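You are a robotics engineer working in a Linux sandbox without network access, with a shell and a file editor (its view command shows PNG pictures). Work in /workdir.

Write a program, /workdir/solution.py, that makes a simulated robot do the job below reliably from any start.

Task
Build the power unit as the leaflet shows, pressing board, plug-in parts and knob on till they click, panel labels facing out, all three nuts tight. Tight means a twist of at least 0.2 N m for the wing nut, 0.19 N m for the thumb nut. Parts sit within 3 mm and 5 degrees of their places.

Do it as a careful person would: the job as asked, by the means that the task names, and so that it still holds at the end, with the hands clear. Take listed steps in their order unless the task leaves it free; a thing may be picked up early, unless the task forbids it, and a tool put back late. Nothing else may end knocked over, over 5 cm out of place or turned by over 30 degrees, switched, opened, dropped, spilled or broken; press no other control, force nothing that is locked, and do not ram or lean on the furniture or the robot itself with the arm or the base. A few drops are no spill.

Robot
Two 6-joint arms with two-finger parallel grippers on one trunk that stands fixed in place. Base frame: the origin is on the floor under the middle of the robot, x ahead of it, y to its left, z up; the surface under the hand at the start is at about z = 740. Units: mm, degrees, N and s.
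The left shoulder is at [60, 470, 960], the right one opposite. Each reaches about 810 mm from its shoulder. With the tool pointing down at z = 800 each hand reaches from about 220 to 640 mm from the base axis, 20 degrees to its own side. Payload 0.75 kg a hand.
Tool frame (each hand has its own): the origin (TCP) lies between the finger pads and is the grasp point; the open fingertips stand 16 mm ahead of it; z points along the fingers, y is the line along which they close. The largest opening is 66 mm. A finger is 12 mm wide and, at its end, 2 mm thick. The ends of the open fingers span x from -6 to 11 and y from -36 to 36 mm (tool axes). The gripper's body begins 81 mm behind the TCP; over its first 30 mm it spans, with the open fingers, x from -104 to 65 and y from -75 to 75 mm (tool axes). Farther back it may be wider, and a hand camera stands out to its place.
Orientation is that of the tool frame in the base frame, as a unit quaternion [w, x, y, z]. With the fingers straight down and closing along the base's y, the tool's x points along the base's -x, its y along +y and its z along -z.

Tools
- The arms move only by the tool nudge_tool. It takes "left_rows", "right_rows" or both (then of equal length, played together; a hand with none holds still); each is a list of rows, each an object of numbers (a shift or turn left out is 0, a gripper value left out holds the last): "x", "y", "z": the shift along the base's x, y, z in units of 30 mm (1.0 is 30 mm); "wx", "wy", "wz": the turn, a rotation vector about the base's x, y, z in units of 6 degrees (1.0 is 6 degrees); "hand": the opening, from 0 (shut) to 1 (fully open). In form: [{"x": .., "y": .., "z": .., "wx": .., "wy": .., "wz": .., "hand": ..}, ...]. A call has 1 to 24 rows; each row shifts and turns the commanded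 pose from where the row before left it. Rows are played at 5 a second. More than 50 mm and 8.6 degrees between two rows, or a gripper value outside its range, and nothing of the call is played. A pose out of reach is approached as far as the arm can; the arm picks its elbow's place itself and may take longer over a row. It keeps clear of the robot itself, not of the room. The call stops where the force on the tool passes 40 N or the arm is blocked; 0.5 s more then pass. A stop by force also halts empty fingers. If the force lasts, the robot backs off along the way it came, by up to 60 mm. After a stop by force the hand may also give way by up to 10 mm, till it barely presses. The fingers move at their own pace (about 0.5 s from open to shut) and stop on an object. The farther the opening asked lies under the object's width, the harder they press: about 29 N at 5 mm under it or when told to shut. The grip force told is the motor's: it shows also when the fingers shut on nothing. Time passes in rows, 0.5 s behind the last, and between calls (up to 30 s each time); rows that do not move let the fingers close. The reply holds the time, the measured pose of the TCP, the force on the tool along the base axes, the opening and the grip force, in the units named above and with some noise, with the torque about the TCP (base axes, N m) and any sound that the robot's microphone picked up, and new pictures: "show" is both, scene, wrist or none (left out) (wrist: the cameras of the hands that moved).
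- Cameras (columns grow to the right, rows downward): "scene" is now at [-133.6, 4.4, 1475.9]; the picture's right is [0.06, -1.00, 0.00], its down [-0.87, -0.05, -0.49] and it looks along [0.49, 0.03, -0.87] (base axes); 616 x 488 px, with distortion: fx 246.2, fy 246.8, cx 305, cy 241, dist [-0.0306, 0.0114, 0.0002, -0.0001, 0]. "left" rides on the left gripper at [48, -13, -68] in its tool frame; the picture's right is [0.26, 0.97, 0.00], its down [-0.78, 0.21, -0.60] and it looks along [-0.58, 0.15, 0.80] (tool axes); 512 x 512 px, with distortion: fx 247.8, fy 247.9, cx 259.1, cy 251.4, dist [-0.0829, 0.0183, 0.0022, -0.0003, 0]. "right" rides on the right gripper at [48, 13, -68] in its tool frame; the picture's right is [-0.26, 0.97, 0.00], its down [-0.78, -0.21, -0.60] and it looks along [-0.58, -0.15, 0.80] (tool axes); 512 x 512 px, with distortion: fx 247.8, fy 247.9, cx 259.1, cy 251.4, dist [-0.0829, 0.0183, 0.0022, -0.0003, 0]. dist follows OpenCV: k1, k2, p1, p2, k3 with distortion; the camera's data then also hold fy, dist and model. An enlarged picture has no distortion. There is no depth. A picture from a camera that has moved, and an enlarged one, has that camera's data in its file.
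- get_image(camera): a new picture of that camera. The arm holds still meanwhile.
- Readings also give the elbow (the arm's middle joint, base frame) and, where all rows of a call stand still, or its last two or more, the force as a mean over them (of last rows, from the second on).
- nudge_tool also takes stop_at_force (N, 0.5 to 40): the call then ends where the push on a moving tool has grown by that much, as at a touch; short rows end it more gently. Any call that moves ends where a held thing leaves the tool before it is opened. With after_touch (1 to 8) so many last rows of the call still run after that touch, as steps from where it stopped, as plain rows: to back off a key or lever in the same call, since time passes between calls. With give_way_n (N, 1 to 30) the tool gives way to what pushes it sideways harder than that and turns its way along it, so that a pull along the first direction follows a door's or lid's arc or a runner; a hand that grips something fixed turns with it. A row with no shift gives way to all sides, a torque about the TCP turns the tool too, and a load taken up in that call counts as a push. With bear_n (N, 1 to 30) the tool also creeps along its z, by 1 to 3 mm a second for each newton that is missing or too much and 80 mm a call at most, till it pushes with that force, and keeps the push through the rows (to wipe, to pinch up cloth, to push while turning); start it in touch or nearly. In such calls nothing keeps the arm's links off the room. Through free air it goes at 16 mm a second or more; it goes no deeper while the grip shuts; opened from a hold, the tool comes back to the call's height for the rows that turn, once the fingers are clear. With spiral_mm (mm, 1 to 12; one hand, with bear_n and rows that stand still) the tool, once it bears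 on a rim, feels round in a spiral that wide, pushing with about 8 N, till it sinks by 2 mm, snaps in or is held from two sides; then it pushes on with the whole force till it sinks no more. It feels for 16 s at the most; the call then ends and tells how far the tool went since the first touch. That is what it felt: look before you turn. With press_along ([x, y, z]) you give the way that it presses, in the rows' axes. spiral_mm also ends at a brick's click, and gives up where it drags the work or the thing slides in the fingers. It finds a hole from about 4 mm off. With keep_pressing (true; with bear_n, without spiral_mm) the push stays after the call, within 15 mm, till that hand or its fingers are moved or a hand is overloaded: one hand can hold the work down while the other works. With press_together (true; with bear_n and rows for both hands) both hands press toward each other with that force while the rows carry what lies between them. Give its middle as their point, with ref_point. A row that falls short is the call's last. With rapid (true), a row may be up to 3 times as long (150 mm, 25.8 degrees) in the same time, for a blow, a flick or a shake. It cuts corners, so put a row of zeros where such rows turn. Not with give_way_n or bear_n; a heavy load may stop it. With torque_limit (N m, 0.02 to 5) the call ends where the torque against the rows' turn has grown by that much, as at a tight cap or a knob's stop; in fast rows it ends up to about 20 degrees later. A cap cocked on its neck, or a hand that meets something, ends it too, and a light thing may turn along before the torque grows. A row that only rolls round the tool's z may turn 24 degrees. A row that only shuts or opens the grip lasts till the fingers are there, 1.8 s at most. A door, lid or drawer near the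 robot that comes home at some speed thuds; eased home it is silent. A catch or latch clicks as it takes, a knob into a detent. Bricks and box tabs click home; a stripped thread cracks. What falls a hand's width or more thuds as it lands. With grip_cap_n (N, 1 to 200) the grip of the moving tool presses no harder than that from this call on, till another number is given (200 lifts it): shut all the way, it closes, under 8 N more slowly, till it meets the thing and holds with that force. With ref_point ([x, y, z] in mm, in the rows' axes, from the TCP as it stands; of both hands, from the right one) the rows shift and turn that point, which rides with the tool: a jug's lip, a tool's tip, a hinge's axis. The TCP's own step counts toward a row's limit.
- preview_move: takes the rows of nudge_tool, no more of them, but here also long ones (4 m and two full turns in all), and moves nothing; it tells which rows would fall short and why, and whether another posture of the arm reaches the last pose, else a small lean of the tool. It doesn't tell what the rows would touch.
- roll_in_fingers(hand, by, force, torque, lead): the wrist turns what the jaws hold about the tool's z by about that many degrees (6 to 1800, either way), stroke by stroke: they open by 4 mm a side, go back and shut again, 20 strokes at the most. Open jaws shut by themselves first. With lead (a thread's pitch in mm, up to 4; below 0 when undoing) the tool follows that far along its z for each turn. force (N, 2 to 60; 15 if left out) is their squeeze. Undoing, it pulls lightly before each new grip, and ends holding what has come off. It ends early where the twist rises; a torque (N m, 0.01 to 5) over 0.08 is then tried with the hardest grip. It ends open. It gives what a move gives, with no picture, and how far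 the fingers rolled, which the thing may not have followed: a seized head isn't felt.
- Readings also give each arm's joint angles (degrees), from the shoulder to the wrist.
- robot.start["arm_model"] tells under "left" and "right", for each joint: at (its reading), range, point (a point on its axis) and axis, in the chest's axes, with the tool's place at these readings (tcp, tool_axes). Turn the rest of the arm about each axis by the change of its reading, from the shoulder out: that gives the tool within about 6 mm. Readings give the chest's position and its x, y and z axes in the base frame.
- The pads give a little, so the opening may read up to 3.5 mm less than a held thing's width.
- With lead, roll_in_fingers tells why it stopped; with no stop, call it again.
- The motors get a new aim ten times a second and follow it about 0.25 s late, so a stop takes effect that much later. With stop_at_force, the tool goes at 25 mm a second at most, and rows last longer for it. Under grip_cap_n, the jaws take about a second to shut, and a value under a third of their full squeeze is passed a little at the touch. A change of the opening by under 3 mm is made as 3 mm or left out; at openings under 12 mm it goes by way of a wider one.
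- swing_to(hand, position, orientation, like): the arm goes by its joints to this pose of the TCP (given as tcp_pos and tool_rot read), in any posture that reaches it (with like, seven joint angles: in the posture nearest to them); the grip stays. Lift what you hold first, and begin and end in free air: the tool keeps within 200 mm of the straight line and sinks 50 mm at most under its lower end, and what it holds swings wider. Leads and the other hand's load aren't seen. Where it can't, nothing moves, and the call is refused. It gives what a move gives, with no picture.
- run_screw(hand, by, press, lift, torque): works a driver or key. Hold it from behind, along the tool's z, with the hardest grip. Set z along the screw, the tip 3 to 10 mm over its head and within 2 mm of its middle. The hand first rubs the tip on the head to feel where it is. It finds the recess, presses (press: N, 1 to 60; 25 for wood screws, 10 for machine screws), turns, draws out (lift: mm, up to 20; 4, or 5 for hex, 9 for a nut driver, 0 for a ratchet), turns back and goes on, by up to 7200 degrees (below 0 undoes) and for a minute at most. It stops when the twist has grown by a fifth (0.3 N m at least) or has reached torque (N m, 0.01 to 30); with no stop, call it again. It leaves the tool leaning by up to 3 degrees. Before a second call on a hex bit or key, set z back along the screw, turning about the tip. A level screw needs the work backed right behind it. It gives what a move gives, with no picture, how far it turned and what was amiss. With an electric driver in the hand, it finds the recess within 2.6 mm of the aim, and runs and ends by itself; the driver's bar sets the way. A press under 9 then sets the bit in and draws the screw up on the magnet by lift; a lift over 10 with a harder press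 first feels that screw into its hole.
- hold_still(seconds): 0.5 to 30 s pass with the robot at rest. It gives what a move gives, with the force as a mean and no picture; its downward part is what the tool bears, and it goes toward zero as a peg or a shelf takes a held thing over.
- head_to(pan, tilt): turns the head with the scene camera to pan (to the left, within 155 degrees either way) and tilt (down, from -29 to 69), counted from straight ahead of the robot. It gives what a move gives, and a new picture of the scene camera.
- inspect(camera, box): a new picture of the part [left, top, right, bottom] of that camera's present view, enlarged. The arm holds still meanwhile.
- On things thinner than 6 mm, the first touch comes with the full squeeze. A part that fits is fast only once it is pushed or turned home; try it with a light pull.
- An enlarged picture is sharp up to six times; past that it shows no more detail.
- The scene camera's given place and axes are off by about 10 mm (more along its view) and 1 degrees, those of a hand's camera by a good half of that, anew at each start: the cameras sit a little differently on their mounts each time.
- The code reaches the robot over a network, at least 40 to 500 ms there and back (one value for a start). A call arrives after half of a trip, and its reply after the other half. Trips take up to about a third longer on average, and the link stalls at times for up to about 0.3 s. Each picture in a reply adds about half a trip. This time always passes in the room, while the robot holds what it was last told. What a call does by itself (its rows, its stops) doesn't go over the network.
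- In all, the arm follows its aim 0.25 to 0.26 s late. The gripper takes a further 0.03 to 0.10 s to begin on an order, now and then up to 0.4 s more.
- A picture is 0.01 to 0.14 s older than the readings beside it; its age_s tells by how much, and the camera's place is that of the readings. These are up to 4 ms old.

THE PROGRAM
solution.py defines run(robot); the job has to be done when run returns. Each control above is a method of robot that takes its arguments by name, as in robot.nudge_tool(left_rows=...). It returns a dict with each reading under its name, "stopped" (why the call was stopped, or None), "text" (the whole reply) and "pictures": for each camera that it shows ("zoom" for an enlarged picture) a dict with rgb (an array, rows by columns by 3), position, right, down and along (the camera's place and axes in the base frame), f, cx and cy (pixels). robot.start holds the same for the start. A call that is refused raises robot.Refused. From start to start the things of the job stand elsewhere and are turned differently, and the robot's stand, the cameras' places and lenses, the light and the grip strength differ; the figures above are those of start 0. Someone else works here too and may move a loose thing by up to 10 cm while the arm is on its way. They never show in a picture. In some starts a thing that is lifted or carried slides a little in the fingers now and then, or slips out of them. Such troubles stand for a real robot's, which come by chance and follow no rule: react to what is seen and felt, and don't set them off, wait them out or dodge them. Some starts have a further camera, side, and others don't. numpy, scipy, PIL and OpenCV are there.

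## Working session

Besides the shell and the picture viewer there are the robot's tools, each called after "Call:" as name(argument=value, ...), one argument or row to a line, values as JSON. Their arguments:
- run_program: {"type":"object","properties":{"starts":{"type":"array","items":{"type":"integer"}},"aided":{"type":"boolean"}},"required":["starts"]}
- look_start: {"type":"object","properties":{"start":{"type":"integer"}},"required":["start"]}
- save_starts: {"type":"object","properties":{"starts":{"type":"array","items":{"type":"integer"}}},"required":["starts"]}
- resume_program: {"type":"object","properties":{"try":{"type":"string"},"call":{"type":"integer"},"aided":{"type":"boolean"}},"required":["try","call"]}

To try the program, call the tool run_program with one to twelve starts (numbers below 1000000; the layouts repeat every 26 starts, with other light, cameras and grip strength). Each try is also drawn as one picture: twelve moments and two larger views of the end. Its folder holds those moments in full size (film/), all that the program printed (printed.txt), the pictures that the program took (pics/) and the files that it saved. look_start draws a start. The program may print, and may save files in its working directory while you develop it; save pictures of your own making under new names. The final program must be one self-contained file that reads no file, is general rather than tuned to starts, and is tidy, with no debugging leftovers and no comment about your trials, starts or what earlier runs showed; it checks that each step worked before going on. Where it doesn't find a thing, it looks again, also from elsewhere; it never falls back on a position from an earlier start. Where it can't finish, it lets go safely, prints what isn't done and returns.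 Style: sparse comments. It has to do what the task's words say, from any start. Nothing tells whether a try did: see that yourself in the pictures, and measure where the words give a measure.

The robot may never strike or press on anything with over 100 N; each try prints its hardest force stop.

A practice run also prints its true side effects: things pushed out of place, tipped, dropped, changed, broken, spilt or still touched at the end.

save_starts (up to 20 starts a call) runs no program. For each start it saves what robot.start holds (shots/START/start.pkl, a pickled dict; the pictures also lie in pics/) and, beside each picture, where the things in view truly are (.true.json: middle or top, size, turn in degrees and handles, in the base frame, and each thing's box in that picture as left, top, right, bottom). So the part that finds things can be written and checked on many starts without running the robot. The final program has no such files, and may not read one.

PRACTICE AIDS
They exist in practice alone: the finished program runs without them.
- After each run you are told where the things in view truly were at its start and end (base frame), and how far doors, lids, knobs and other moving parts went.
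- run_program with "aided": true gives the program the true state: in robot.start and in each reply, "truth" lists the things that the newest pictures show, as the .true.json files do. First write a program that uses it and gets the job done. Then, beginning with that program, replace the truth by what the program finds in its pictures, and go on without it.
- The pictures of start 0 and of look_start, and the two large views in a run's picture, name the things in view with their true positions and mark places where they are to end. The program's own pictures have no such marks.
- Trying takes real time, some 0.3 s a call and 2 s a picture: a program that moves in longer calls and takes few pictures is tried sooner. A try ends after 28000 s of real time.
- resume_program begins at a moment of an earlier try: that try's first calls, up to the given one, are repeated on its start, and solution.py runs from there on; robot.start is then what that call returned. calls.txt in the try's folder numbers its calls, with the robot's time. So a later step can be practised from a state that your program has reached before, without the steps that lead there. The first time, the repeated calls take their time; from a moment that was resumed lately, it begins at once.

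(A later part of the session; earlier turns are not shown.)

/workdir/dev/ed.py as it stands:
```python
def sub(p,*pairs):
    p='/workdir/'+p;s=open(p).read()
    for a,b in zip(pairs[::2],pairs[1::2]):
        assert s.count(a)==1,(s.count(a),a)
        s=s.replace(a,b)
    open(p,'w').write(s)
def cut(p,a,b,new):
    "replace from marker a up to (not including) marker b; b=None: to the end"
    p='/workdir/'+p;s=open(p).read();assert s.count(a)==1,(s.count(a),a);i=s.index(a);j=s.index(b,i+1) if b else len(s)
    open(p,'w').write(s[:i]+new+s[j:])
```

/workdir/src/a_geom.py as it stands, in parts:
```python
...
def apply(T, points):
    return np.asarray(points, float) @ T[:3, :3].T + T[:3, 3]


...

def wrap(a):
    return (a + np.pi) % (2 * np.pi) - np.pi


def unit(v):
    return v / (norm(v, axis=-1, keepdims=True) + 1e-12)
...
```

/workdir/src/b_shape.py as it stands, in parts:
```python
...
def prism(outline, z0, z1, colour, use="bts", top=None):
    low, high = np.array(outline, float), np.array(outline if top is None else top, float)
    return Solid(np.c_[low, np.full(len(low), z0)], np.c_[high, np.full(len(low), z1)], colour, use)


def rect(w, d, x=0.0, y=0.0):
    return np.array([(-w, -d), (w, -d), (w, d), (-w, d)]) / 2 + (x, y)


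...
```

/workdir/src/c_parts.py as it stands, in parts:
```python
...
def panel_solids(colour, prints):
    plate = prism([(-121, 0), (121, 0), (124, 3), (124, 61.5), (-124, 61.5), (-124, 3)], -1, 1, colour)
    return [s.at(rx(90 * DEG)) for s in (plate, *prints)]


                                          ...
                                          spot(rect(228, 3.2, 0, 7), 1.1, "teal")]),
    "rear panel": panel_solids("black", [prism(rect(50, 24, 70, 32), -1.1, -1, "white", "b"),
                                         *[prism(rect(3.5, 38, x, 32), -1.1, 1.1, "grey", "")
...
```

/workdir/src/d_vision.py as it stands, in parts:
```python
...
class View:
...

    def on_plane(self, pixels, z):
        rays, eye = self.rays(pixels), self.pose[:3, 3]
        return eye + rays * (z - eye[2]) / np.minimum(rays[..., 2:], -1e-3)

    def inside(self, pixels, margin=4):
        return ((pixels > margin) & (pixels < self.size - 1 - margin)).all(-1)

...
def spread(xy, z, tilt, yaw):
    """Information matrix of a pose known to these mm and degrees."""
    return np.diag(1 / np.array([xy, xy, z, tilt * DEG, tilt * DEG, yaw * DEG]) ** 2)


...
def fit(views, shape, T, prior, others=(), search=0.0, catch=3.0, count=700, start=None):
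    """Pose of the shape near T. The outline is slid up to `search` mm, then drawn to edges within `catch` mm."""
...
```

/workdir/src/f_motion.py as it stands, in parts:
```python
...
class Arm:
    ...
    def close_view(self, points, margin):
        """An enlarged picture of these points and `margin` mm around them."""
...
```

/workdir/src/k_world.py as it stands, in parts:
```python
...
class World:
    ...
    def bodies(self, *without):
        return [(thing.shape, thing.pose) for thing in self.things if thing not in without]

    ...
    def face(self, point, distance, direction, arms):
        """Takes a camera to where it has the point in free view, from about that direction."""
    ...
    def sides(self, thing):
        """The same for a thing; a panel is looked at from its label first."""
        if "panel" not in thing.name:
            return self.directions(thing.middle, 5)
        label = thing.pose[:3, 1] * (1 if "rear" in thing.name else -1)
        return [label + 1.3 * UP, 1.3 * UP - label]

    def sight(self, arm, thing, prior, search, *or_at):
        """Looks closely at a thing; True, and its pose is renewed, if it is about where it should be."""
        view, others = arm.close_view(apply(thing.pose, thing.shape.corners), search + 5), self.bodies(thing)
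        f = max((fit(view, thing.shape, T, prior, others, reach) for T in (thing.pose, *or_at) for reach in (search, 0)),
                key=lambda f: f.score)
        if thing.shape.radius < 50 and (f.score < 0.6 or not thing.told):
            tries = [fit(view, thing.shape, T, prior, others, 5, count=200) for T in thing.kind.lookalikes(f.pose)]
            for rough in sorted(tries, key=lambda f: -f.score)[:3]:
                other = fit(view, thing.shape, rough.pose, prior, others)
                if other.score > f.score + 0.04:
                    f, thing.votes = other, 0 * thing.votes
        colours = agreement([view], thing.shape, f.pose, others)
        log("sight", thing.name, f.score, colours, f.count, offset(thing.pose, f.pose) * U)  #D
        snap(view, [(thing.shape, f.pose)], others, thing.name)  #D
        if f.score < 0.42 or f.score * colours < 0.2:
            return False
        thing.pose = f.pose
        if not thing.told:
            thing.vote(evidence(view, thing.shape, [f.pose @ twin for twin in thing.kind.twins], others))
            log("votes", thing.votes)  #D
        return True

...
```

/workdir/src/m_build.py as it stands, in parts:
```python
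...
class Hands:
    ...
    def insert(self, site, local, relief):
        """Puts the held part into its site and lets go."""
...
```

```bash
cd /workdir && cat src/m_build.py src/n_job.py
```

```text
# ---------------------------------------------------------------- handling parts

AIM_SHIFTS = np.array([(0, 0, 0), (0, 0, 0), (-1.2, 0, 0), (1.2, 0, 0), (0, 1.2, 0), (0, -1.2, 0), (-2.4, 0, 0), (2.4, 0, 0)])


class Hands:
    def __init__(self, robot):
        self.arms = [Arm(robot, side) for side in SHOULDERS]
        self.world, self.load = World(self.arms), None

    def opening(self, T, width, relief, most):
        """The widest opening that leaves the fingers clear of the neighbours."""
        return next((min(width + room, OPENING) for room in range(most, 5, -2)
                     if relief.pinch(T, min(width + room, OPENING), True) < 0), width + 5)

    def hover(self, arm, T, relief, least, width=None):
        points = self.load.hull if self.load else np.zeros((0, 3))
        height = max(least, relief.lift(apply(T, np.vstack([hand_at(width or arm.width), points]))) + 12)
        self.world.make_way(arm)
        arm.travel(arm.aloft(T, height, 3.5), relief, width, points)

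    def take(self, arm, T, width, name):
        """Comes down from the hover to T and grips."""
        arm.slide(arm.aloft(T, arm.tool[2, 3] - T[2, 3] - 6, 1.5))
        arm.poise(T, PAD, 0.6)
        for _ in range(2):
            if arm.tool[2, 3] > T[2, 3] + 1.8:
                arm.close_in(T, PAD)
        log("at", offset(T, arm.tool) * U)  #D
        if arm.tool[2, 3] > T[2, 3] + 3:
            raise Trouble(f"the fingers do not get down round the {name}")
        arm.grip(0)
        log("grip", arm.width, arm.reply[arm.side + "_grasp_force"])  #D
        if arm.width < 0.35 * width - 0.5 or abs(arm.width + 1.2 - width) > 3.5:
            arm.grip(width + 10)
            raise Trouble(f"a poor grip on the {name}")

    def pick(self, thing, route):
        world = self.world
        for _ in range(4):
            cost, arm, approach, grasp, width = route.pick(thing.pose)
            if arm is None:
                raise Trouble(f"no way to grip the {thing.name} and bring it there")
            planned = thing.pose @ approach
            log("== pick", thing.name, cost, arm.side, width, np.arccos(-planned[2, 2] * 0.9999) / DEG)  #D
            self.hover(arm, planned, world.relief(), 35, self.opening(planned, width, route.relief, 30))
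            if not world.sight(arm, thing, thing.kind.prior, 10):
                thing.lost = True
                raise Trouble(f"the {thing.name} is not where it was")
            if not thing.told:
                raise Trouble(f"the {thing.name} lies differently")
            if (abs(offset(planned, thing.pose @ approach)) < np.repeat((14, 12 * DEG), 3)).all():
                break
        else:
            raise Trouble(f"the {thing.name} is seen somewhere else each time")
        self.take(arm, thing.pose @ approach, width, thing.name)
        self.load = Load(arm, thing, grasp, width)
        arm.rise(max(route.relief.lift(apply(thing.pose, thing.kind.hull), True), 0) + 18, 8)
        self.check_load()

    def check_load(self):
        if not self.load.held or not self.world.sight_held(self.load):
            raise Trouble(f"the {self.load.thing.name} has slipped")

    def let_go(self, relief):
        load, arm = self.load, self.load.arm
        arm.bear(0)
        load.thing.pose, self.load = arm.tool @ load.pose, None
        arm.grip(self.opening(arm.tool, max(load.width, arm.width), relief, 14))
        arm.rise(36, 10)

    def set_down(self, pose, relief):
        load, arm = self.load, self.load.arm
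        self.hover(arm, pose @ inv(load.pose), relief, 32)
        self.check_load()
        T = pose @ inv(load.pose)
        arm.poise(raised(T, -2), PAD, 0)
        met = arm.sink([2.5] * 6)
        log("down", met, offset(T, arm.tool) * U)  #D
        if arm.tool[2, 3] > T[2, 3] + 5:
            self.world.free[cells_of(apply(pose, load.thing.kind.hull))] = False
            raise Trouble(f"something is in the way of the {load.thing.name}")
        self.let_go(relief)
        load.thing.pose = pose

    def carry(self, thing, route):
        """Takes a thing by the route's stops, till it is held fit for the goal, which is returned."""
        for _ in range(6):
            if not self.load:
                self.pick(thing, route)
            cost, pose, there = route.put(self.load.arm, inv(self.load.pose), self.load.width)
            log("put", cost, there, pose[:3, 3])  #D
            if not np.isfinite(cost):
                raise Trouble(f"no place for the {thing.name} as it is held")
            if there:
                return pose
            self.set_down(pose, route.relief)
            if not len(route.goals):
                return pose
        raise Trouble(f"the {thing.name} does not come to lie right in the hand")

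    def aim(self, site, local, relief):
        """Holds the part over its site, ever anew and a little elsewhere. Yields its place as seen from there."""
        world, load, arm = self.world, self.load, self.load.arm
        host = world.named(site.host)
        marks = load.thing.kind.hull * (1, 1, 0) * (len(load.thing.kind.same) < YAWS and not site.torque)

        def seated():
            return host.pose @ local @ inv(load.pose)

        self.hover(arm, host.pose @ shift(site.shy) @ local @ inv(load.pose), relief, site.entry + 34)
        for change in AIM_SHIFTS:
            self.check_load()
            if not world.sight_unit(arm, 8) and load.thing.shape.radius < 70:
                world.named("chassis").lost = True
                raise Trouble("the unit is not where it was")
            if slack(arm.kin.rough_joints(seated())) < -4 * DEG:
                raise Trouble(f"the {site.part} has turned in the fingers")
            aside = shift(seated()[:3, :3] @ change * (1, 1, 0) + (site.entry + 2) * UP)
            for again in range(3):
                arm.poise(aside @ seated(), load.pose[:3, 3])
                if not again:
                    self.check_load()
                    world.sight_unit(arm)
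                arm.close_in(aside @ seated(), load.pose[:3, 3])
                log("at", offset(aside @ seated() @ load.pose, arm.tool @ load.pose) * U)  #D
                if arm.miss(aside @ seated(), apply(load.pose, marks)) < 0.7 + 0.2 * again:
                    break
            yield host.pose @ local
            arm.slide(arm.aloft(seated(), site.entry + 34, 3), 8)
        raise Trouble(f"the {site.part} does not go in")

    def feed(self, place, snug):
        """Lowers the part towards its place, feeling its way; True if less than `snug` is left."""
        load, arm = self.load, self.load.arm
        for _ in range(3):
            long = max(load.height_over(place) - 16, 0)
            arm.sink([3, 3, 3, *[long / (long // 12 + 1)] * int(np.ceil(long / 12)), 3, 3, 3, 3, 3])
            before = load.height_over(place)
            log("sunk", offset(place, arm.tool @ load.pose) * U)  #D
            if before < snug:
                return True
            arm.jiggle(min(2 * DEG, 1.5 / load.thing.shape.radius))
            log("wiggled", offset(place, arm.tool @ load.pose) * U)  #D
            if load.height_over(place) > before - 1.2:
                break
        return load.height_over(place) < snug

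    def push(self, place, snug):
        """Pushes the held part in; False if that only tips it."""
        load, arm = self.load, self.load.arm
        for force in (8, 14, 20):
            if not arm.clicked:
                arm.bear(force)
                log("push", force, offset(place, arm.tool @ load.pose) * U, np.array(arm.reply[arm.side + "_ft_force"]))  #D
            if not arm.clicked:
                self.check_load()
                if norm(offset(place, arm.tool @ load.pose)[3:5]) > 4 * DEG or load.height_over(place) > snug + 0.5:
                    arm.bear(0)
                    return False
        return True

    def insert(self, site, local, relief):
        """Puts the held part into its site and lets go."""
        self.load.arm.heard = ""
        for k, place in enumerate(self.aim(site, local, relief)):
            snug = site.snug + 0.12 * k
            if self.feed(place, snug) and (not site.clicks or self.push(place, snug)) or self.load.arm.clicked:
                break
        self.let_go(relief)

    def press(self, arm, thing):
        """Presses on the part below with the fingertips, ever harder till it clicks."""
        top = apply(thing.pose, thing.kind.top)
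        T = shift(top - apply(arm.tool, (PAD[0], 0, TIP))) @ arm.tool
        arm.slide(arm.aloft(T, 34, 2))
        arm.grip(6)
        arm.poise(T, PAD, 0.5)
        arm.sink([3] * 5)
        for force in (12, 18, 24, 29, 34):
            if not arm.clicked:
                arm.bear(force)
                log("press", force, offset(T, arm.tool) * U, np.array(arm.reply[arm.side + "_ft_force"]))  #D
        arm.bear(0)
        arm.rise(25, 10)
        arm.grip(50)

    def screw(self, nut, torque, relief):
        """Gives the nut one stroke; True if it is tight."""
        kind, axis = nut.kind, nut.pose[:3, 3]
        upright, width = raised(kind.grasps[kind.grasps[:, 2, 2].argmin()], -1.5), kind.widths[0]
        arm = min(self.arms, key=lambda arm: norm(arm.shoulder[:3, 3] - axis))
        grasp = max(kind.same @ upright, key=lambda G: len(arm.stroke(plumb(nut.pose) @ rz(12 * DEG) @ G, axis, relief)))
        self.hover(arm, plumb(nut.pose) @ grasp, relief, 33, width + 14)
        if not self.world.sight(arm, nut, spread(3, 2, 2, 20), 6):
            raise Trouble(f"the {nut.name} is not seen on its thread")
        log("nut", (inv(self.world.named("chassis").pose) @ nut.pose)[:3, 3])  #D
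        self.take(arm, plumb(nut.pose) @ grasp, width, nut.name)
        held, path = inv(arm.tool) @ nut.pose, arm.stroke(arm.tool, nut.pose[:3, 3], relief)[1:]
        twist, strained = 0.0, 0
        while len(path) and twist < torque + 0.08 and strained < 14:
            rows, path = np.split(path, [1 if twist > 0.08 else 4])
            try:
                twist = arm.twist(rows)
            except Stopped:
                if twist < torque:
                    raise
                break
            strained += twist > torque - 0.02
            log("twist", twist, arm.width)  #D
        arm.bear(0)
        nut.pose = arm.tool @ held
        arm.grip(width + 14)
        arm.rise(30, 10)
        return twist >= torque + 0.04 or strained >= 14

    def drag(self, arm, T, move):
        """Pulls the unit along by the stud that the hand grips at T, just as hard as it takes."""
        chassis, way, force = self.world.named("chassis"), unit(move), 3.0
        local, before = inv(chassis.pose) @ T, chassis.pose
        self.hover(arm, T, self.world.relief(), 40, 26)
        if not self.world.sight_unit(arm, 8):
            chassis.lost = True
            raise Trouble("the unit is not where it was")
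        self.take(arm, chassis.pose @ local, 6, "stud")
        start, done, chassis.lost = arm.tool, 0.0, True
        for _ in range(70):
            arm.play([arm.kin.joints(shift(way * (done + 4)) @ start)], push=[np.r_[force * way, 0, 0, 0]])
            step = way @ (arm.tool - start)[:3, 3] - done
            done, force = done + step, np.clip(force + 0.25 * np.clip(6 - step, -6, 5), 2, 24)
            chassis.pose = dragged(before, apply(local, PAD), way, done)[-1]
            log("drag", done, force, offset(shift(way * done) @ start, arm.tool) * U, arm.width)  #D
            if done > norm(move) - 4:
                break
        arm.bear(0)
        arm.grip(26)
        arm.rise(60, 12)
        chassis.lost = not self.world.sight_unit(arm, 25)


# ---------------------------------------------------------------- the job

TRIES = 10


class Job:
    def __init__(self, robot):
        self.robot, self.hands = robot, Hands(robot)
        self.world, self.sites = self.hands.world, list(STEPS)

    def persist(self, step, *about):
        for _ in range(TRIES):
            try:
                return step(*about)
            except (Trouble, self.robot.Refused) as trouble:
                log("!!! TROUBLE", trouble)  #D
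                last = trouble
                self.recover()
        raise Trouble(last)

    def recover(self):
        """Gets the hands clear after a mishap."""
        load = self.hands.load
        for arm in self.hands.arms:
            if not arm.parked:
                with suppress(Stopped):
                    arm.bear(0)
                    if load and load.arm is arm:
                        load.thing.pose = arm.tool @ load.pose
                        if not load.held:
                            load.thing.lost, load.thing.fallen, self.hands.load = True, True, None
                    elif arm.squeezing:
                        arm.grip(arm.width + 10)
                    lift = self.world.relief().pinch(arm.tool, arm.width)
                    arm.rise(np.clip(lift + 20, 10, 70), 10)

    def refind(self, thing):
        """Makes sure that it is known where the thing is, and which way round."""
        if thing.lost:
            self.world.search(thing)
        if not thing.told and not self.world.tell_apart(thing):
            thing.lost = True
            raise Trouble(f"the {thing.name} is not where it was")

    def put_aside(self, things, footprint=np.zeros((0, 3))):
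        for thing in things:
            log("== aside", thing.name)  #D
            if not self.hands.load:
                self.refind(thing)
            self.hands.carry(thing, self.world.route_aside(thing, footprint))

    def ready_unit(self, thing):
        """Frees the hands of other things, finds the unit if need be, and draws it within reach for the next part."""
        world, chassis, load = self.world, self.world.named("chassis"), self.hands.load
        if load and (load.thing is not thing or chassis.lost and len(thing.kind.rests)):
            self.put_aside([load.thing])
        self.refind(chassis)
        for _ in range(4):
            if self.hands.load or world.overreach(chassis.pose, self.sites[:1])[0] < 0:
                return
            pull = world.plan_pull(self.sites)
            if pull is None:
                return
            log("== pull", pull.arm.side, pull.move, [t.name for t in pull.blockers])  #D
            self.put_aside(pull.blockers, pull.footprint)
            self.hands.drag(pull.arm, pull.tool, pull.move)
            self.refind(chassis)

    def place(self, site, thing):
        world, hands, host = self.world, self.hands, self.world.named(site.host)
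        self.ready_unit(thing)
        if not hands.load:
            self.refind(thing)
        route = world.route(thing, site)
        if not hands.load and route.pick(thing.pose).arm is None:
            self.put_aside(*world.blockers(thing, site))
            route = world.route(thing, site)
        local, arm = inv(host.pose) @ hands.carry(thing, route), hands.load.arm
        hands.insert(site, local, route.relief)
        miss = self.misfit(arm, thing, host, local)
        if site.clicks and not arm.clicked and miss < 7:
            with suppress(Stopped):
                hands.press(arm, thing)
            miss = self.misfit(arm, thing, host, local)
        if not (site.clicks and arm.clicked) and miss > (1 if site.clicks else 8 if site.torque else 3):
            raise Trouble(f"the {thing.name} does not sit right")
        return local

    def misfit(self, arm, thing, host, local):
        """How far the part under the hand is seen to be from its place, a degree of tilt counting 0.6 mm."""
        if "panel" in thing.name:
            self.world.face(thing.middle, 240, self.world.sides(thing)[0], [arm])
        self.world.sight_unit(arm)
        if not self.world.sight(arm, thing, spread(2, 2, 3, 3), 4, host.pose @ local):
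            return np.inf
        d = offset(host.pose @ local, thing.pose)
        log("check", d * U, arm.heard)  #D
        return max(norm(d[:3]), 0.6 * norm(d[3:5]) / DEG)

    def tighten(self, site, nut):
        self.ready_unit(nut)
        if not any(self.hands.screw(nut, site.torque, self.world.relief(nut)) for _ in range(25)):
            raise Trouble(f"the {nut.name} does not get tight")

    def build(self, site):
        host = self.world.named(site.host)
        thing = min((thing for thing in self.world.things if thing.name == site.part and not thing.host),
                    key=lambda thing: norm(thing.middle - host.middle))
        local = self.persist(self.place, site, thing)
        if site.torque:
            self.persist(self.tighten, site, thing)
            local = site.pose @ rz(heading((inv(host.pose) @ thing.pose)[:, 0]))
        thing.host, thing.local = host, local

    def work(self):
        self.persist(self.world.survey)
        while self.sites:
            checkpoint(self)  #D
            self.build(self.sites[0])
            del self.sites[0]

    def retire(self):
        if self.hands.load:
            self.put_aside([self.hands.load.thing])
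        self.world.make_way(None)


def run(robot):
    job = Job(robot)
    try:
        job.work()
    except Trouble as trouble:
        print(f"Stopped, because {trouble}. Not done:", ", ".join(site.part for site in job.sites))
    job.persist(job.retire)
```

```bash
cd /workdir && for f in dev/harness.py dev/go.sh dev/ls.sh dev/lg.sh dev/sheet.py dev/ed.py dev/pp.sh dev/lint.py dev/env.py; do echo "#### $f"; cat $f; done; ls runs
```

```text
#### dev/harness.py
# dev harness: logging + overlays. exec'd by solution.py
exec(open('/workdir/dev/env.py').read())
import traceback,re
LOG=open('log.txt','w',buffering=1);NOW=[0,0];os.makedirs('v',exist_ok=True)
def fmt(a):
    if isinstance(a,(float,np.floating)): return '%.2f'%a
    if isinstance(a,np.ndarray): return '['+' '.join('%.1f'%x for x in a.ravel())+']'
    return str(a)
def log(*a): print('%d %.0f'%tuple(NOW),*map(fmt,a),file=LOG)
class Spy:
    def __init__(s,r): s.r=r;s.start=r.start;s.Refused=r.Refused;s.truth=None
    def __getattr__(s,n):
        def f(**k):
            x=getattr(s.r,n)(**k);NOW[0]+=1;NOW[1]=x.get('time',NOW[1])
            if x.get('truth'): s.truth=x['truth']
            t=[l for l in x['text'].split('\n') if l and not re.match(r'(time|chest|head pan|(left|right)(_\w+|_joint angles|_mean force| joints allow.*):)',l)]
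            if t and n not in('inspect','get_image'): log('  TEXT',' | '.join(t)[:400])
            return x
        return f
_pic=Arm.picture
def pic(s,box=None):
    v=_pic(s,box);v.n=NOW[0];pickle.dump(packview(v),open(f'v/{v.n}.pkl','wb'));return v
Arm.picture=pic
def snap(view,bodies,others,text):
    cv2.imwrite(f'v/{view.n}.jpg',lab(draw(view,bodies,[*others,*view.hand]),f'{view.n} {text}')[...,::-1])
def note(*a): log(*a)
def dump(H,i):
    W=H.world;pickle.dump(dict(i=i,arms=[(a.kin.mount,a.kin.errors,a.aim,a.balance,a.lens) for a in H.arms],leaflet=W.leaflet,free=W.free,
      things=[(t.name,t.local,t.host and W.things.index(t.host),t.votes) for t in W.things]),open(f'state{NOW[0]}.pkl','wb'));log('#### STATE',i,STEPS[i].part if i<len(STEPS) else '')
def checkpoint(J): dump(J.hands,len(STEPS)-len(J.sites))
def restore(H,path):
    d=pickle.load(open(path,'rb'));W=H.world;W.leaflet,W.free=d['leaflet'],d['free'];W.things=[Thing(*t[:2]) for t in d['things']];NOW[0]=int(path.split('state')[-1][:-4])
    for t,(_,_,h,v) in zip(W.things,d['things']): t.host,t.votes=None if h is None else W.things[h],v
    for a,x in zip(H.arms,d['arms']): a.kin.mount,a.kin.errors,a.aim,a.balance,a.lens=x
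    return d['i']
TRIES=2
#### dev/go.sh
#!/bin/bash
# go.sh [STATEFILE|-] 'python list of step numbers (i0 = the state's)' [code before]
cat > /workdir/solution.py <<EOT
exec(open('/workdir/dev/harness.py').read())
def run(robot):
  try:
    J=Job(Spy(robot));H=J.hands;W=J.world
    i0=(W.survey() or 0) if '$1'=='-' else restore(H,'/workdir/runs/$1.pkl')
    $3
    for i in ${2:-range(i0,20)}:
        J.sites=STEPS[i:];dump(H,i);J.build(STEPS[i])
    dump(H,i+1);J.retire();log('ALL DONE')
  except Exception: log(traceback.format_exc())
EOT
#### dev/ls.sh
#!/bin/bash
# ls.sh RUN [from call] : one line per step
/workdir/dev/lg.sh $1 '####|TROUBLE|TEXT|check|sunk|wigg|push|press|Error|ALL|nut \[|== |search' | awk -v f=${2:-0} '$1>=f||/Error/' | python3 -c "
import sys,re
for l in sys.stdin:
    w=l.replace('[',' ').replace(']',' ').split()
    k=w[1] if len(w)>1 else ''
    if k=='####': print('\n'+w[0],' '.join(w[3:])[:9],end=': ')
    elif k=='sunk': print('s'+w[4],end=' ')
    elif k=='wiggled': print('w'+w[4],end=' ')
    elif k in('push','press'): print(k[:2]+w[2]+':'+w[5],end=' ')
    elif k=='check': print('CHK('+' '.join(w[2:8])+')',end=' ')
    elif k=='nut': print('n'+w[4],end=' ')
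    elif k=='==' and w[2]=='pick': print(w[-3][0].upper()+w[-1].split('.')[0],end=' ')
    elif k=='sight': pass
    elif k=='TEXT' and w[2:]==['heard:','snap']: print('*',end='')
    else: print('<'+' '.join(w).replace('!!! TROUBLE','!')[:130]+'>',end=' ')
print()"
#### dev/lg.sh
#!/bin/bash
# lg.sh RUNSUFFIX [grep pattern] : compact log
d=$(ls -d /workdir/runs/*$1 | tail -1)
sed -E 's/-0\.0\b/0/g; s/\b0\.([0-9])/.\1/g' $d/log.txt | cut -d' ' -f1,3- | grep -E "${2:-.}" | cut -c1-250
#### dev/sheet.py
import sys,glob,cv2,os;sys.path.insert(0,'/workdir/dev')
from vis import *
d=sorted(glob.glob(f'/workdir/runs/*{sys.argv[1]}'))[-1];sz=int(sys.argv[2]);N=sorted(int(os.path.basename(f)[:-4]) for f in glob.glob(d+'/v/*.pkl'));ims=[]
for a in sys.argv[3:]:
    lo,hi=map(int,(a+'-'+a).split('-')[:2])
    for n in N:
        if lo<=n<=hi:
            if os.path.exists(f'{d}/v/{n}.jpg'): ims.append(cv2.imread(f'{d}/v/{n}.jpg')[...,::-1])
            else: im=bright(cv2.imdecode(pickle.load(open(f'{d}/v/{n}.pkl','rb'))['jpg'],1),.7);cv2.putText(im,str(n),(3,20),0,.7,(255,255,0),2);ims.append(im)
save('c1',grid(ims,min(len(ims),1600//sz),(sz,sz)));print(len(ims))
#### dev/ed.py
def sub(p,*pairs):
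    p='/workdir/'+p;s=open(p).read()
    for a,b in zip(pairs[::2],pairs[1::2]):
        assert s.count(a)==1,(s.count(a),a)
        s=s.replace(a,b)
    open(p,'w').write(s)
def cut(p,a,b,new):
    "replace from marker a up to (not including) marker b; b=None: to the end"
    p='/workdir/'+p;s=open(p).read();assert s.count(a)==1,(s.count(a),a);i=s.index(a);j=s.index(b,i+1) if b else len(s)
    open(p,'w').write(s[:i]+new+s[j:])
#### dev/pp.sh
#!/bin/bash
cd /workdir;A=();B=();i=0;for s in "$@";do if ((i++%2));then A+=($s);else B+=($s);fi;done
python3 dev/p2.py ${A[@]} >/tmp/a.txt 2>&1 & python3 dev/p2.py ${B[@]} >/tmp/b.txt 2>&1;wait;cat /tmp/b.txt /tmp/a.txt
#### dev/lint.py
# crude check: attributes used but never defined, names never defined, definitions never used
import ast,glob,builtins,sys,numpy as np,cv2,re
src=''.join(l for f in sorted(glob.glob('/workdir/src/*.py')) for l in open(f) if not l.rstrip().endswith('#D'));t=ast.parse(src)
N=list(ast.walk(t));da={n.attr for n in N if isinstance(n,ast.Attribute) and isinstance(n.ctx,ast.Store)};df={n.name for n in N if isinstance(n,(ast.FunctionDef,ast.ClassDef))}
nt=set(' '.join(re.findall(r'namedtuple\("\w+", "(.*)"',src)).split())
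ua={n.attr for n in N if isinstance(n,ast.Attribute) and isinstance(n.ctx,ast.Load)};lib=set().union(*[dir(x) for x in(np,np.ndarray,np.linalg,cv2,str,list,dict,np.add,np.random.default_rng(),np.random)])
print('attr?',ua-da-df-nt-lib-{'ConvexHull','Refused','align_vectors','as_matrix','equations','environ','nudge_tool','get_image','inspect','start','query','detectAndCompute','pt'})
dn={n.id for n in N if isinstance(n,ast.Name) and isinstance(n.ctx,ast.Store)}|{(a.asname or a.name) for n in N if isinstance(n,(ast.Import,ast.ImportFrom)) for a in n.names};ar={n.arg for n in N if isinstance(n,ast.arg)}
un={n.id for n in N if isinstance(n,ast.Name) and isinstance(n.ctx,ast.Load)}
print('name?',un-dn-df-ar-set(dir(builtins))-{n.name for n in N if isinstance(n,ast.ExceptHandler)},'unused',(dn|df|da|ar)-un-ua-{'_','run','__init__','__len__'})
print(len(src.splitlines()),'lines; long:',sum(len(l)>130 for l in src.splitlines()))
if len(sys.argv)>1: open('/workdir/solution.py','w').write(src)
#### dev/env.py
import glob,pickle,json,sys,time
for _f in sorted(glob.glob('/workdir/src/*.py')): exec(compile(open(_f).read(),_f,'exec'))
sys.path.insert(0,'/workdir/dev')
from vis import stitch,save,grid,bright,plot
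np.set_printoptions(precision=2,suppress=True,linewidth=200)
def draw(view,bodies,others=(),im=None,k=1,g=.7,col=None):
    if im is None: im=cv2.resize(bright(view.rgb,g),None,fx=k,fy=k,interpolation=cv2.INTER_CUBIC)
    for i,(s,T) in enumerate(bodies):
        if len(s.a)==0: continue
        o=Outline(view,s,T,[b for j,b in enumerate(bodies) if j!=i]+list(others),2500)
        if not len(o): continue
        for p,sg in zip(o.place(T)[0],o.signed):
            cv2.circle(im,tuple(int(x) for x in ((p+.5)*k-.5)*16),10,col or ((255,0,0) if sg else (255,0,255)),-1,cv2.LINE_AA,4)
    return im
def lab(im,t):
    im=np.ascontiguousarray(im);cv2.putText(im,str(t),(3,16),0,.55,(0,0,0),4);cv2.putText(im,str(t),(3,16),0,.55,(255,255,0),1);return im
def ortho(views,poses,x0,x1,y0,y1,z,k=6,step=10,g=.8):
    Y,X=np.mgrid[y1:y0:-1/k,x0:x1:1/k];ims=[]
    for v,T in zip(views,poses):
        uv=v.project(apply(T,np.stack([X,Y,X*0+z],-1))).astype(np.float32)
        im=cv2.remap(v.rgb,uv[...,0],uv[...,1],cv2.INTER_CUBIC).astype(np.float32);im[~v.inside(uv)]=np.nan;ims.append(im)
    im=bright(np.nan_to_num(np.nanmedian(ims,0) if len(ims)>1 else ims[0]),g)
    for x in np.arange(np.ceil(x0/step)*step,x1,step):
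        cv2.putText(im,'%g'%x,(int((x-x0)*k)-8,12),0,.4,(255,255,0),1)
        for y in np.arange(np.ceil(y0/step)*step,y1,step):
            cv2.drawMarker(im,(int(round((x-x0)*k)),int(round((y1-y)*k))),(255,0,0),0,5);cv2.putText(im,'%g'%y,(0,int((y1-y)*k)+4),0,.4,(255,255,0),1)
    return im
def tune(make,P,free,views,poses,priors=None,others=None,it=(4,3,2.5,2.5),sig=1.5):
    """fit shape parameters and one pose per view"""
    P=dict(P);poses=list(poses);p0=list(poses);P0=dict(P)
    for width in it:
        sh=make(P);alt=[make({**P,k:P[k]+.01}) for k in free];n=len(free);N=n+6*len(views)
        H=np.zeros((N,N));g=np.zeros(N);sc=[]
        H[:n,:n]=np.eye(n)/sig**2;g[:n]=[(P0[k]-P[k])/sig**2 for k in free]
        for i,(v,T) in enumerate(zip(views,poses)):
            o=Outline(v,sh,T,others[i] if others else getattr(v,'hand',()),2500);s=slice(n+6*i,n+6*i+6)
            pr=spread(30,30,10,10) if priors is None else priors
            H[s,s]+=pr;g[s]+=pr@offset(T,p0[i])
            if len(o)<10: continue
            e,st,J=o.match(T,int(width+1),1,.7*width);A=np.zeros((len(e),N));A[:,s]=J
            for j,a in enumerate(alt):
                dp=((a.a-sh.a)[o.edge]*(1-o.along[:,None])+(a.b-sh.b)[o.edge]*o.along[:,None])/.01
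                A[:,j]=((dp@T[:3,:3].T)*J[:,:3]).sum(1)
            w=o.weight*st/(1+(e/(.5*width))**2)**2*.3
            H+=(A*w[:,None]).T@A;g+=A.T@(w*e);sc.append(o.weight@(st/(1+(e/1.5)**4))/o.weight.sum())
        d=np.linalg.solve(H,g)
        for j,k in enumerate(free): P[k]+=d[j]
        poses=[moved(T,d[n+6*i:n+6*i+6]) for i,T in enumerate(poses)]
    sd=np.sqrt(np.diag(np.linalg.inv(H)))
    print('scores',np.array(sc));print(', '.join(f'{k}={P[k]:.2f}'+('?' if sd[j]>.3 else '') for j,k in enumerate(free)))
    return P,poses
def truth(s):
    T={}
    for t in json.load(open(f'/workdir/shots/{s}/pics/000_scene.true.json'))['things']: T[t['name']+('2' if t['name'] in T else '')]=t
    return T
def readpose(r,h):
    q=r[h+'_tool_rot'];T=shift(r[h+'_tcp_pos']);T[:3,:3]=Rotation.from_quat([*q[1:],q[0]]).as_matrix();return T
class FakeArm:
    def __init__(s,side): s.balance=np.ones(3);s.side=side;s.kin=Kinematics(side);s.shoulder=shift(SHOULDERS[side])
    locate=Arm.locate
def mkview(l,A):
    v=View.__new__(View);v.rgb=cv2.imdecode(l['jpg'],1);v.f,v.c,v.read,v.q,v.width=l['f'],l['c'],l['read'],l['q'],l['width']
    v.size=np.array(v.rgb.shape[1::-1]);v.blurred={};v.shape=v.codes=None;v.arm=A[l['side']];return v.arm.locate(v)
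def packview(v,**k): return dict(side=v.arm.side,jpg=cv2.imencode('.png',v.rgb)[1],f=v.f,c=v.c,read=v.read,q=v.q,width=v.width,**k)
def survey_data(s):
    L=pickle.load(open(glob.glob(f'/workdir/runs/01[78]_start{s}/log.pkl')[0],'rb'));A={h:FakeArm(h) for h in SHOULDERS}
    try:
        for h,(m,e) in pickle.load(open(f'/workdir/dev/cal{s}.pkl','rb')).items(): A[h].kin.mount,A[h].kin.errors=m,e
    except FileNotFoundError: pass
    return A,[mkview(l,A) for l in L]
U=np.array([1,1,1,57.3,57.3,57.3])
def closeups():
    L,C=pickle.load(open('/workdir/runs/019_start18/log.pkl','rb'));A={h:FakeArm(h) for h in SHOULDERS};Z={}
    for h,(m,e) in C.items(): A[h].kin.mount,A[h].kin.errors=m,e
    for l in L: v=mkview(l,A);v.P=l.get('P');Z.setdefault(l['tag'],[]).append(v)
    return A,Z
def run_views(suffix,lo=0,hi=55,A=None):
    d=sorted(glob.glob(f'/workdir/runs/*{suffix}'))[-1];A=A or {h:FakeArm(h) for h in SHOULDERS};V=[]
    for n in sorted(int(os.path.basename(f)[:-4]) for f in glob.glob(d+'/v/*.pkl')):
        if lo<=n<=hi: V.append(mkview(pickle.load(open(f'{d}/v/{n}.pkl','rb')),A));V[-1].n=n
    return A,V
NOTES=[]
def note(*a): NOTES.extend(a)
def log(*a): pass
def snap(*a): pass
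def load_world(s,A=None):
    C,TH,lf,fr=pickle.load(open(f'/workdir/dev/W{s}.pkl','rb'));A=A or [FakeArm(h) for h in SHOULDERS]
    for a in A: a.kin.mount,a.kin.errors=C[a.side]
    W=World(A);W.things=[Thing(n,T) for n,T in TH];W.leaflet,W.free=lf,fr;return W
def checkpoint(*a): pass
def state(path):
    "arms and world as dumped in runs/PATH.pkl"
    d=pickle.load(open(f'/workdir/runs/{path}.pkl','rb'));A={h:FakeArm(h) for h in SHOULDERS};W=World(list(A.values()));W.leaflet,W.free=d['leaflet'],d['free'];W.things=[Thing(*t[:2]) for t in d['things']]
    for t,(_,_,h,v) in zip(W.things,d['things']): t.host,t.votes=None if h is None else W.things[h],v
    for a,x in zip(A.values(),d['arms']): a.kin.mount,a.kin.errors,a.aim,a.balance,a.lens=x
    return A,W
003_start0
004_start0
005_start0
006_start0
006_start18
006_start26
007_start0
008_start18
009_start18
010_start18
010_start4
010_start8
011_start18
012_start18
012_start4
013_start18
014_start18
015_start1
015_start12
015_start18
015_start20
015_start24
015_start4
015_start5
015_start9
016_start18
017_start18
018_start1
018_start12
018_start20
018_start24
018_start4
018_start5
018_start9
019_start18
020_start18
021_start18
022_start18
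023_start0
024_start18
025_start18
026_start18
027_start18
028_start18
029_start18
030_start18
031_start18
032_start18
033_start18
```

```bash
cd /workdir && cat > /tmp/e.py <<'EOF'
import sys;sys.path.insert(0,'/workdir/dev')
from ed import *
cut('src/c_parts.py','    "rear panel": panel_solids(','    "knob"','''    "rear panel": panel_solids("black", [prism(rect(60, 30, 60, 30), -1.1, -1, "white", "b"),
                                         *[prism(rect(4, 40, x, 30), -1.1, 1.1, "grey", "bt") for x in range(-105, -48, 8)]]),
''')
sub('src/a_geom.py','''def wrap(a):
    return (a + np.pi) % (2 * np.pi) - np.pi


''','')
cut('src/d_vision.py','    def on_plane(','    def inside','')
sub('src/k_world.py','''    def sight(self, arm, thing, prior, search, *or_at):
        """Looks closely at a thing; True, and its pose is renewed, if it is about where it should be."""
        view, others = arm.close_view(apply(thing.pose, thing.shape.corners), search + 5), self.bodies(thing)
        f = max((fit(view, thing.shape, T, prior, others, reach) for T in (thing.pose, *or_at) for reach in (search, 0)),
                key=lambda f: f.score)
''','''    def sight(self, arm, thing, prior, search, *seats):
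        """Looks closely at a thing; True, and its pose is renewed, if it is about where it should be."""
        view, others = arm.close_view(apply(thing.pose, thing.shape.corners), search + 5), self.bodies(thing)
        f = max((fit(view, thing.shape, T, prior, others, reach) for T in (thing.pose, *seats) for reach in (search, 0)),
                key=lambda f: f.score)
''','''                    f, thing.votes = other, 0 * thing.votes
''','''                    f, thing.votes = other, 0 * thing.votes
        for seat in seats:
            seated = fit(view, thing.shape, seat, spread(0.3, 0.2, 0.2, 0.4), others, catch=1.5)
            f = seated if seated.score > f.score - 0.06 else f
''')
sub('src/n_job.py','''            self.world.face(thing.middle, 240, self.world.sides(thing)[0], [arm])
''','''            near_side = max(self.world.sides(thing), key=lambda side: side @ (arm.shoulder[:3, 3] - thing.middle))
            self.world.face(thing.middle, 240, near_side, [arm])
''')
sub('src/m_build.py','''        for _ in range(3):
            long = max(''','''        for _ in range(12):
            long = max(''')
EOF
python3 /tmp/e.py; python3 dev/lint.py; dev/go.sh 033_start18/state865; cat solution.py; ls runs/033_start18; dev/ls.sh 033_start18
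```

```text
attr? {'from_rotvec', 'from_matrix', 'CORNER', 'SPREAD', 'CELLS', 'setter'}
name? set() unused set()
2309 lines; long: 2
exec(open('/workdir/dev/harness.py').read())
def run(robot):
  try:
    J=Job(Spy(robot));H=J.hands;W=J.world
    i0=(W.survey() or 0) if '033_start18/state865'=='-' else restore(H,'/workdir/runs/033_start18/state865.pkl')
    
    for i in range(i0,20):
        J.sites=STEPS[i:];dump(H,i);J.build(STEPS[i])
    dump(H,i+1);J.retire();log('ALL DONE')
  except Exception: log(traceback.format_exc())
calls.txt
film
film.png
log.txt
pics
printed.txt
solution.py
state820.pkl
state865.pkl
v

820 14 front : L s-.4 CHK(-.2 .3 -.1 .1 -.1 0) 
865 15 rear p: L s62.2 w55.5 s55.5 w51.8 s51.8 w48.1 s-1.4 CHK(3.6 2.5 -.6 4.9 -3.1 -1.8) <936 ! the rear panel does not sit right> L5 s33.2 w33.4 s33.2 w33.1 s28.8 w29.3 s28.2 w28.7 s28.7 w28.8 s29.3 w28.3 s27.9 w28.2 s27.5 w27.7 <1108 ! the rear panel does not go in> 
```

Call:
resume_program(
  try="033_start18",
  call=865,
  aided=true,
)

```text
start 18: the program ran to its end; ended at 2008 s after 621 calls; force stops 0; side effects: none; picture: runs/034_start18/film.png
truly, at the start (base frame, mm): unit chassis middle [485.0, 267.0, 781.0], turned -83.0 degrees; white transformer seat middle [249.0, 358.0, 747.0], turned 154.0 degrees; ring transformer middle [286.0, 263.0, 755.0], turned -88.0 degrees; clamp disc middle [205.0, -28.0, 744.0], turned 129.0 degrees; case fan middle [617.0, -126.0, 765.0], turned 140.0 degrees; white front panel middle [490.0, 555.0, 775.0], turned -90.0 degrees; black rear panel middle [530.0, 555.0, 775.0], turned -90.0 degrees; unit lid middle [332.0, 626.0, 753.0], turned 112.0 degrees; main board middle [491.0, 15.0, 752.0], turned -84.0 degrees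; blue capacitor middle [303.0, 119.0, 752.0], turned -13.0 degrees; blue capacitor middle [371.0, 19.0, 752.0], turned -64.0 degrees; yellow choke middle [543.0, -244.0, 751.0], turned -172.0 degrees; red relay middle [304.0, -66.0, 751.0], turned -142.0 degrees; black heat sink middle [600.0, 26.0, 756.0], turned -86.0 degrees; white fuse middle [276.0, 25.0, 755.0], turned -90.0 degrees; white fuse middle [312.0, 25.0, 755.0], turned -90.0 degrees
truly, at the end (base frame, mm): unit chassis middle [481.0, 264.0, 781.0], turned -85.0 degrees; ring transformer middle [522.0, 350.0, 764.0], turned -119.0 degrees; clamp disc middle [521.0, 349.0, 783.0], turned 91.0 degrees; case fan middle [448.0, 342.0, 771.0], turned -85.0 degrees; white front panel middle [421.0, 259.0, 777.0], turned -85.0 degrees; black rear panel middle [570.0, 273.0, 777.0], turned -85.0 degrees; unit lid middle [495.0, 265.0, 821.0], turned -85.0 degrees; main board middle [499.0, 226.0, 764.0], turned -84.0 degrees; blue capacitor middle [496.0, 276.0, 776.0], turned -84.0 degrees; blue capacitor middle [534.0, 280.0, 776.0], turned -84.0 degrees; yellow choke middle [456.0, 270.0, 765.0], turned -84.0 degrees; red relay middle [457.0, 228.0, 770.0], turned -85.0 degrees; black heat sink middle [542.0, 196.0, 770.0], turned -84.0 degrees; white fuse middle [464.0, 179.0, 766.0], turned -84.0 degrees; white fuse middle [495.0, 183.0, 766.0], turned -84.0 degrees; wing nut middle [403.0, -207.0, 747.0], turned 160.0 degrees
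```

```bash
cd /workdir && dev/ls.sh 034_start18; tail -20 runs/034_start18/log.txt | cut -c1-220
```

```text
865 15 rear p: L s-1.4 CHK(.4 -.2 .0 -.1 .0 -.1) 
913 16 lid: L s.4 CHK(.4 -1.0 .5 -.1 -.2 .2) 
952 17 knob: R L s-.7 pu8:-.8 *pu14:-1.8 CHK(.3 .1 -.3 .4 .3 .2) 
1006 18 thumb : L9 <1014 TEXT stopped in row 3 (left hand): the held thing left the tool; the commanded pose is now the measured one> <1014 ! the left arm was stopped: stopped in row 3 (left hand): the held thing left the tool; the commanded pose is now the measure> <1024 search thumb nut (.72, array( 232., 133., 746. ))> L10 s15.4 w11.6 s8.9 CHK(.3 .8 6.1 .3 -.1 -1.0) n75.8 n75.1 n74.1 n73.5 n73.0 n71.8 n71.0 
1242 19 thumb : R9 L s6.2 CHK(.3 .6 6.8 -.2 .2 -.3) n76.3 n75.2 n74.6 n73.8 n72.7 n71.9 n71.0 
1484 20: <1486 ALL DONE> 
1464 1976 twist 0.04 23.20
1465 1977 twist 0.04 23.20
1466 1978 twist -0.01 23.20
1467 1980 twist 0.05 23.20
1468 1981 twist 0.09 23.20
1469 1982 twist -0.02 23.20
1470 1984 twist 0.04 23.20
1471 1985 twist 0.04 23.20
1472 1987 twist 0.02 23.20
1473 1988 twist 0.02 23.20
1474 1990 twist 0.07 23.20
1475 1991 twist 0.02 23.20
1476 1993 twist 0.00 23.20
1477 1994 twist 0.13 23.20
1478 1995 twist 0.11 23.20
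1479 1996 twist 0.24 23.50
1480 1997 twist 0.26 23.50
1481 1998 twist 0.31 23.50
1484 2001 #### STATE 20 
1486 2008 ALL DONE
```

View /workdir/runs/034_start18/film.png

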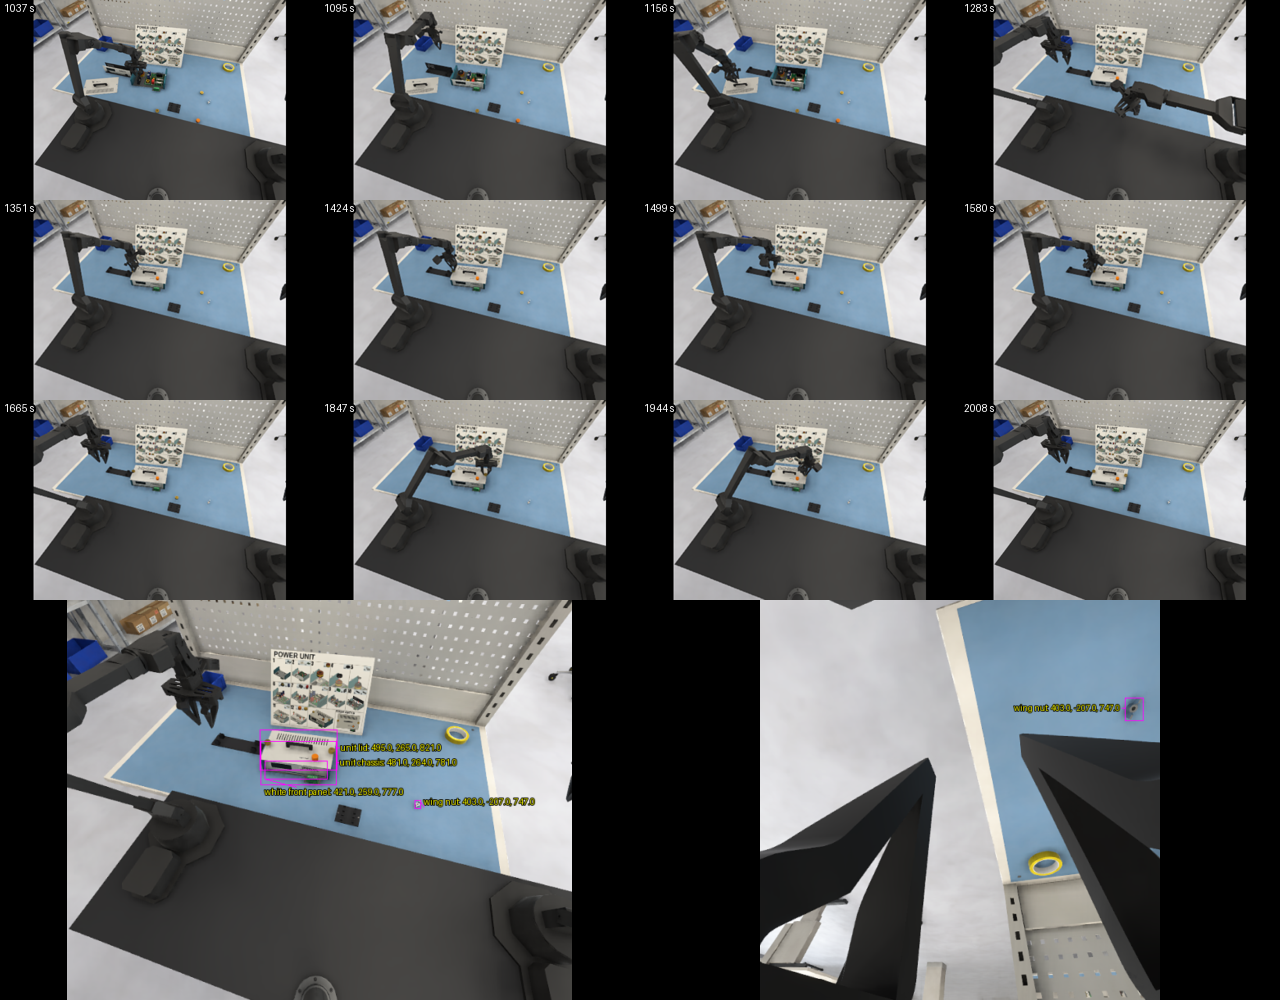

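```bash
cd /workdir && dev/lg.sh 034_start18 | awk '$1>=1006 && $1<=1100' | grep -v twist | cut -c1-150; for r in "1006 1242" "1242 1484"; do set -- $r; dev/lg.sh 034_start18 'twist|nut \[' | awk -v a=$1 -v b=$2 '$1>=a&&$1<=b{ if($2=="nut") printf "\n%s: ",$5; else if ($2=="twist") printf "%d ",$3*100}'; echo; done; python3 dev/sheet.py 034_start18 400 1008 1016-1030 1036 1060-1080
```

```text
1006 sight knob .65 .86 512 [-.5 -.3 .4 -.2 .5 1.2]
1006 check [.3 .1 -.3 .4 .3 .2] heard: snap
1006 #### STATE 18 thumb nut
1006 == pick thumb nut .34 left 25.50 9.83
1008 sight thumb nut .71 .88 470 [0 .1 -1.4 .3 -.1 -.8]
1012 at [.6 -.2 .2 -.1 .4 .4]
1013 grip 23.20 33.40
1014   TEXT stopped in row 3 (left hand): the held thing left the tool; the commanded pose is now the measured one
1014 !!! TROUBLE the left arm was stopped: stopped in row 3 (left hand): the held thing left the tool; the commanded pose is now the measured one
1024 search thumb nut [(.72, array([232., 133., 746.]))]
1024 == pick thumb nut .35 left 25.50 10.02
1026 sight thumb nut .70 .89 471 [-.1 -.4 -.5 .1 -.1 3.6]
1030 at [.5 .4 .6 .2 -.1 .0]
1031 grip 23.70 32.20
1033 held .50 556 [.5 0 -2.4 -1.6 -10.2 -.6] 23.70
1033 put 1.07 True [478.2 393.1 810.5]
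1035 held .43 498 [-.1 -.1 .1 .9 -.3 .0] 23.70
1036 unit .95 64 [.2 .6 -.3 .1 .3 -.1]
1039 held .44 518 [.0 .1 .0 -.4 .1 .1] 23.70
1040 unit .80 58 [-.5 0 .3 .1 .2 .0]
1041 at [-.3 -.4 .6 .4 .1 -.4]
1042 sunk [-.1 -.4 15.4 .4 .0 -.4]
1043 wiggled [.9 .3 11.6 .4 -.1 -.2]
1046 sunk [.5 .7 8.9 .4 .1 -.1]
1050 unit .91 92 [-.3 .0 .3 0 .0 0]
1051 sight thumb nut .88 .90 430 [-.2 .1 -3.2 -.2 -.2 -.9]
1051 check [.3 .8 6.1 .3 -.1 -1.0] 
1053 sight thumb nut .55 .84 573 [-.2 .1 -.3 -.3 .1 -.4]
1053 nut [-126.9 .2 75.8]
1057 at [1.0 -.2 .3 .1 .1 -.3]
1058 grip 23.70 32.70
1080 sight thumb nut .53 .84 571 [-.1 .7 0 .2 -.1 .5]
1080 nut [-127.2 .3 75.1]
1084 at [-.6 -.6 .1 -.1 -.3 -.1]
1085 grip 23.20 33.10

75.8]: 0 -4 4 0 1 -6 -6 -2 -4 -4 -4 -4 0 -9 4 3 
75.1]: 2 6 2 0 -1 -2 -1 10 -2 1 2 1 6 4 0 4 1 
74.1]: -6 -2 4 -1 -8 3 -1 0 -5 1 -6 0 -2 -2 0 -1 
73.5]: 0 3 7 2 6 -1 -3 -2 8 -2 9 -3 1 -4 -1 0 3 
73.0]: 4 0 0 1 4 7 8 -3 0 5 -2 -7 -4 -2 -3 -5 
71.8]: 9 -5 -3 -3 -1 -4 -3 -4 -1 6 -3 -2 6 0 4 -4 5 
71.0]: -3 8 -2 5 6 1 -3 4 -4 2 -4 3 4 7 25 41 

76.3]: 4 2 3 1 2 -1 -1 0 0 -2 -3 1 3 -1 -1 4 
75.2]: -4 1 -2 1 -1 1 1 4 -1 1 1 4 1 -2 1 3 
74.6]: 3 1 0 1 -2 0 1 2 -5 -1 -2 4 3 5 2 -2 
73.8]: -1 -3 -1 -1 2 -2 -1 2 2 0 3 -1 2 3 -1 -2 
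72.7]: -2 2 0 3 1 -2 3 -2 -1 2 -6 0 1 -2 1 8 
71.9]: 2 4 0 4 1 2 0 3 -2 6 -4 -5 -2 2 3 1 
71.0]: 1 4 4 -1 5 9 -2 4 4 2 2 7 2 0 13 11 24 26 31 
7
```

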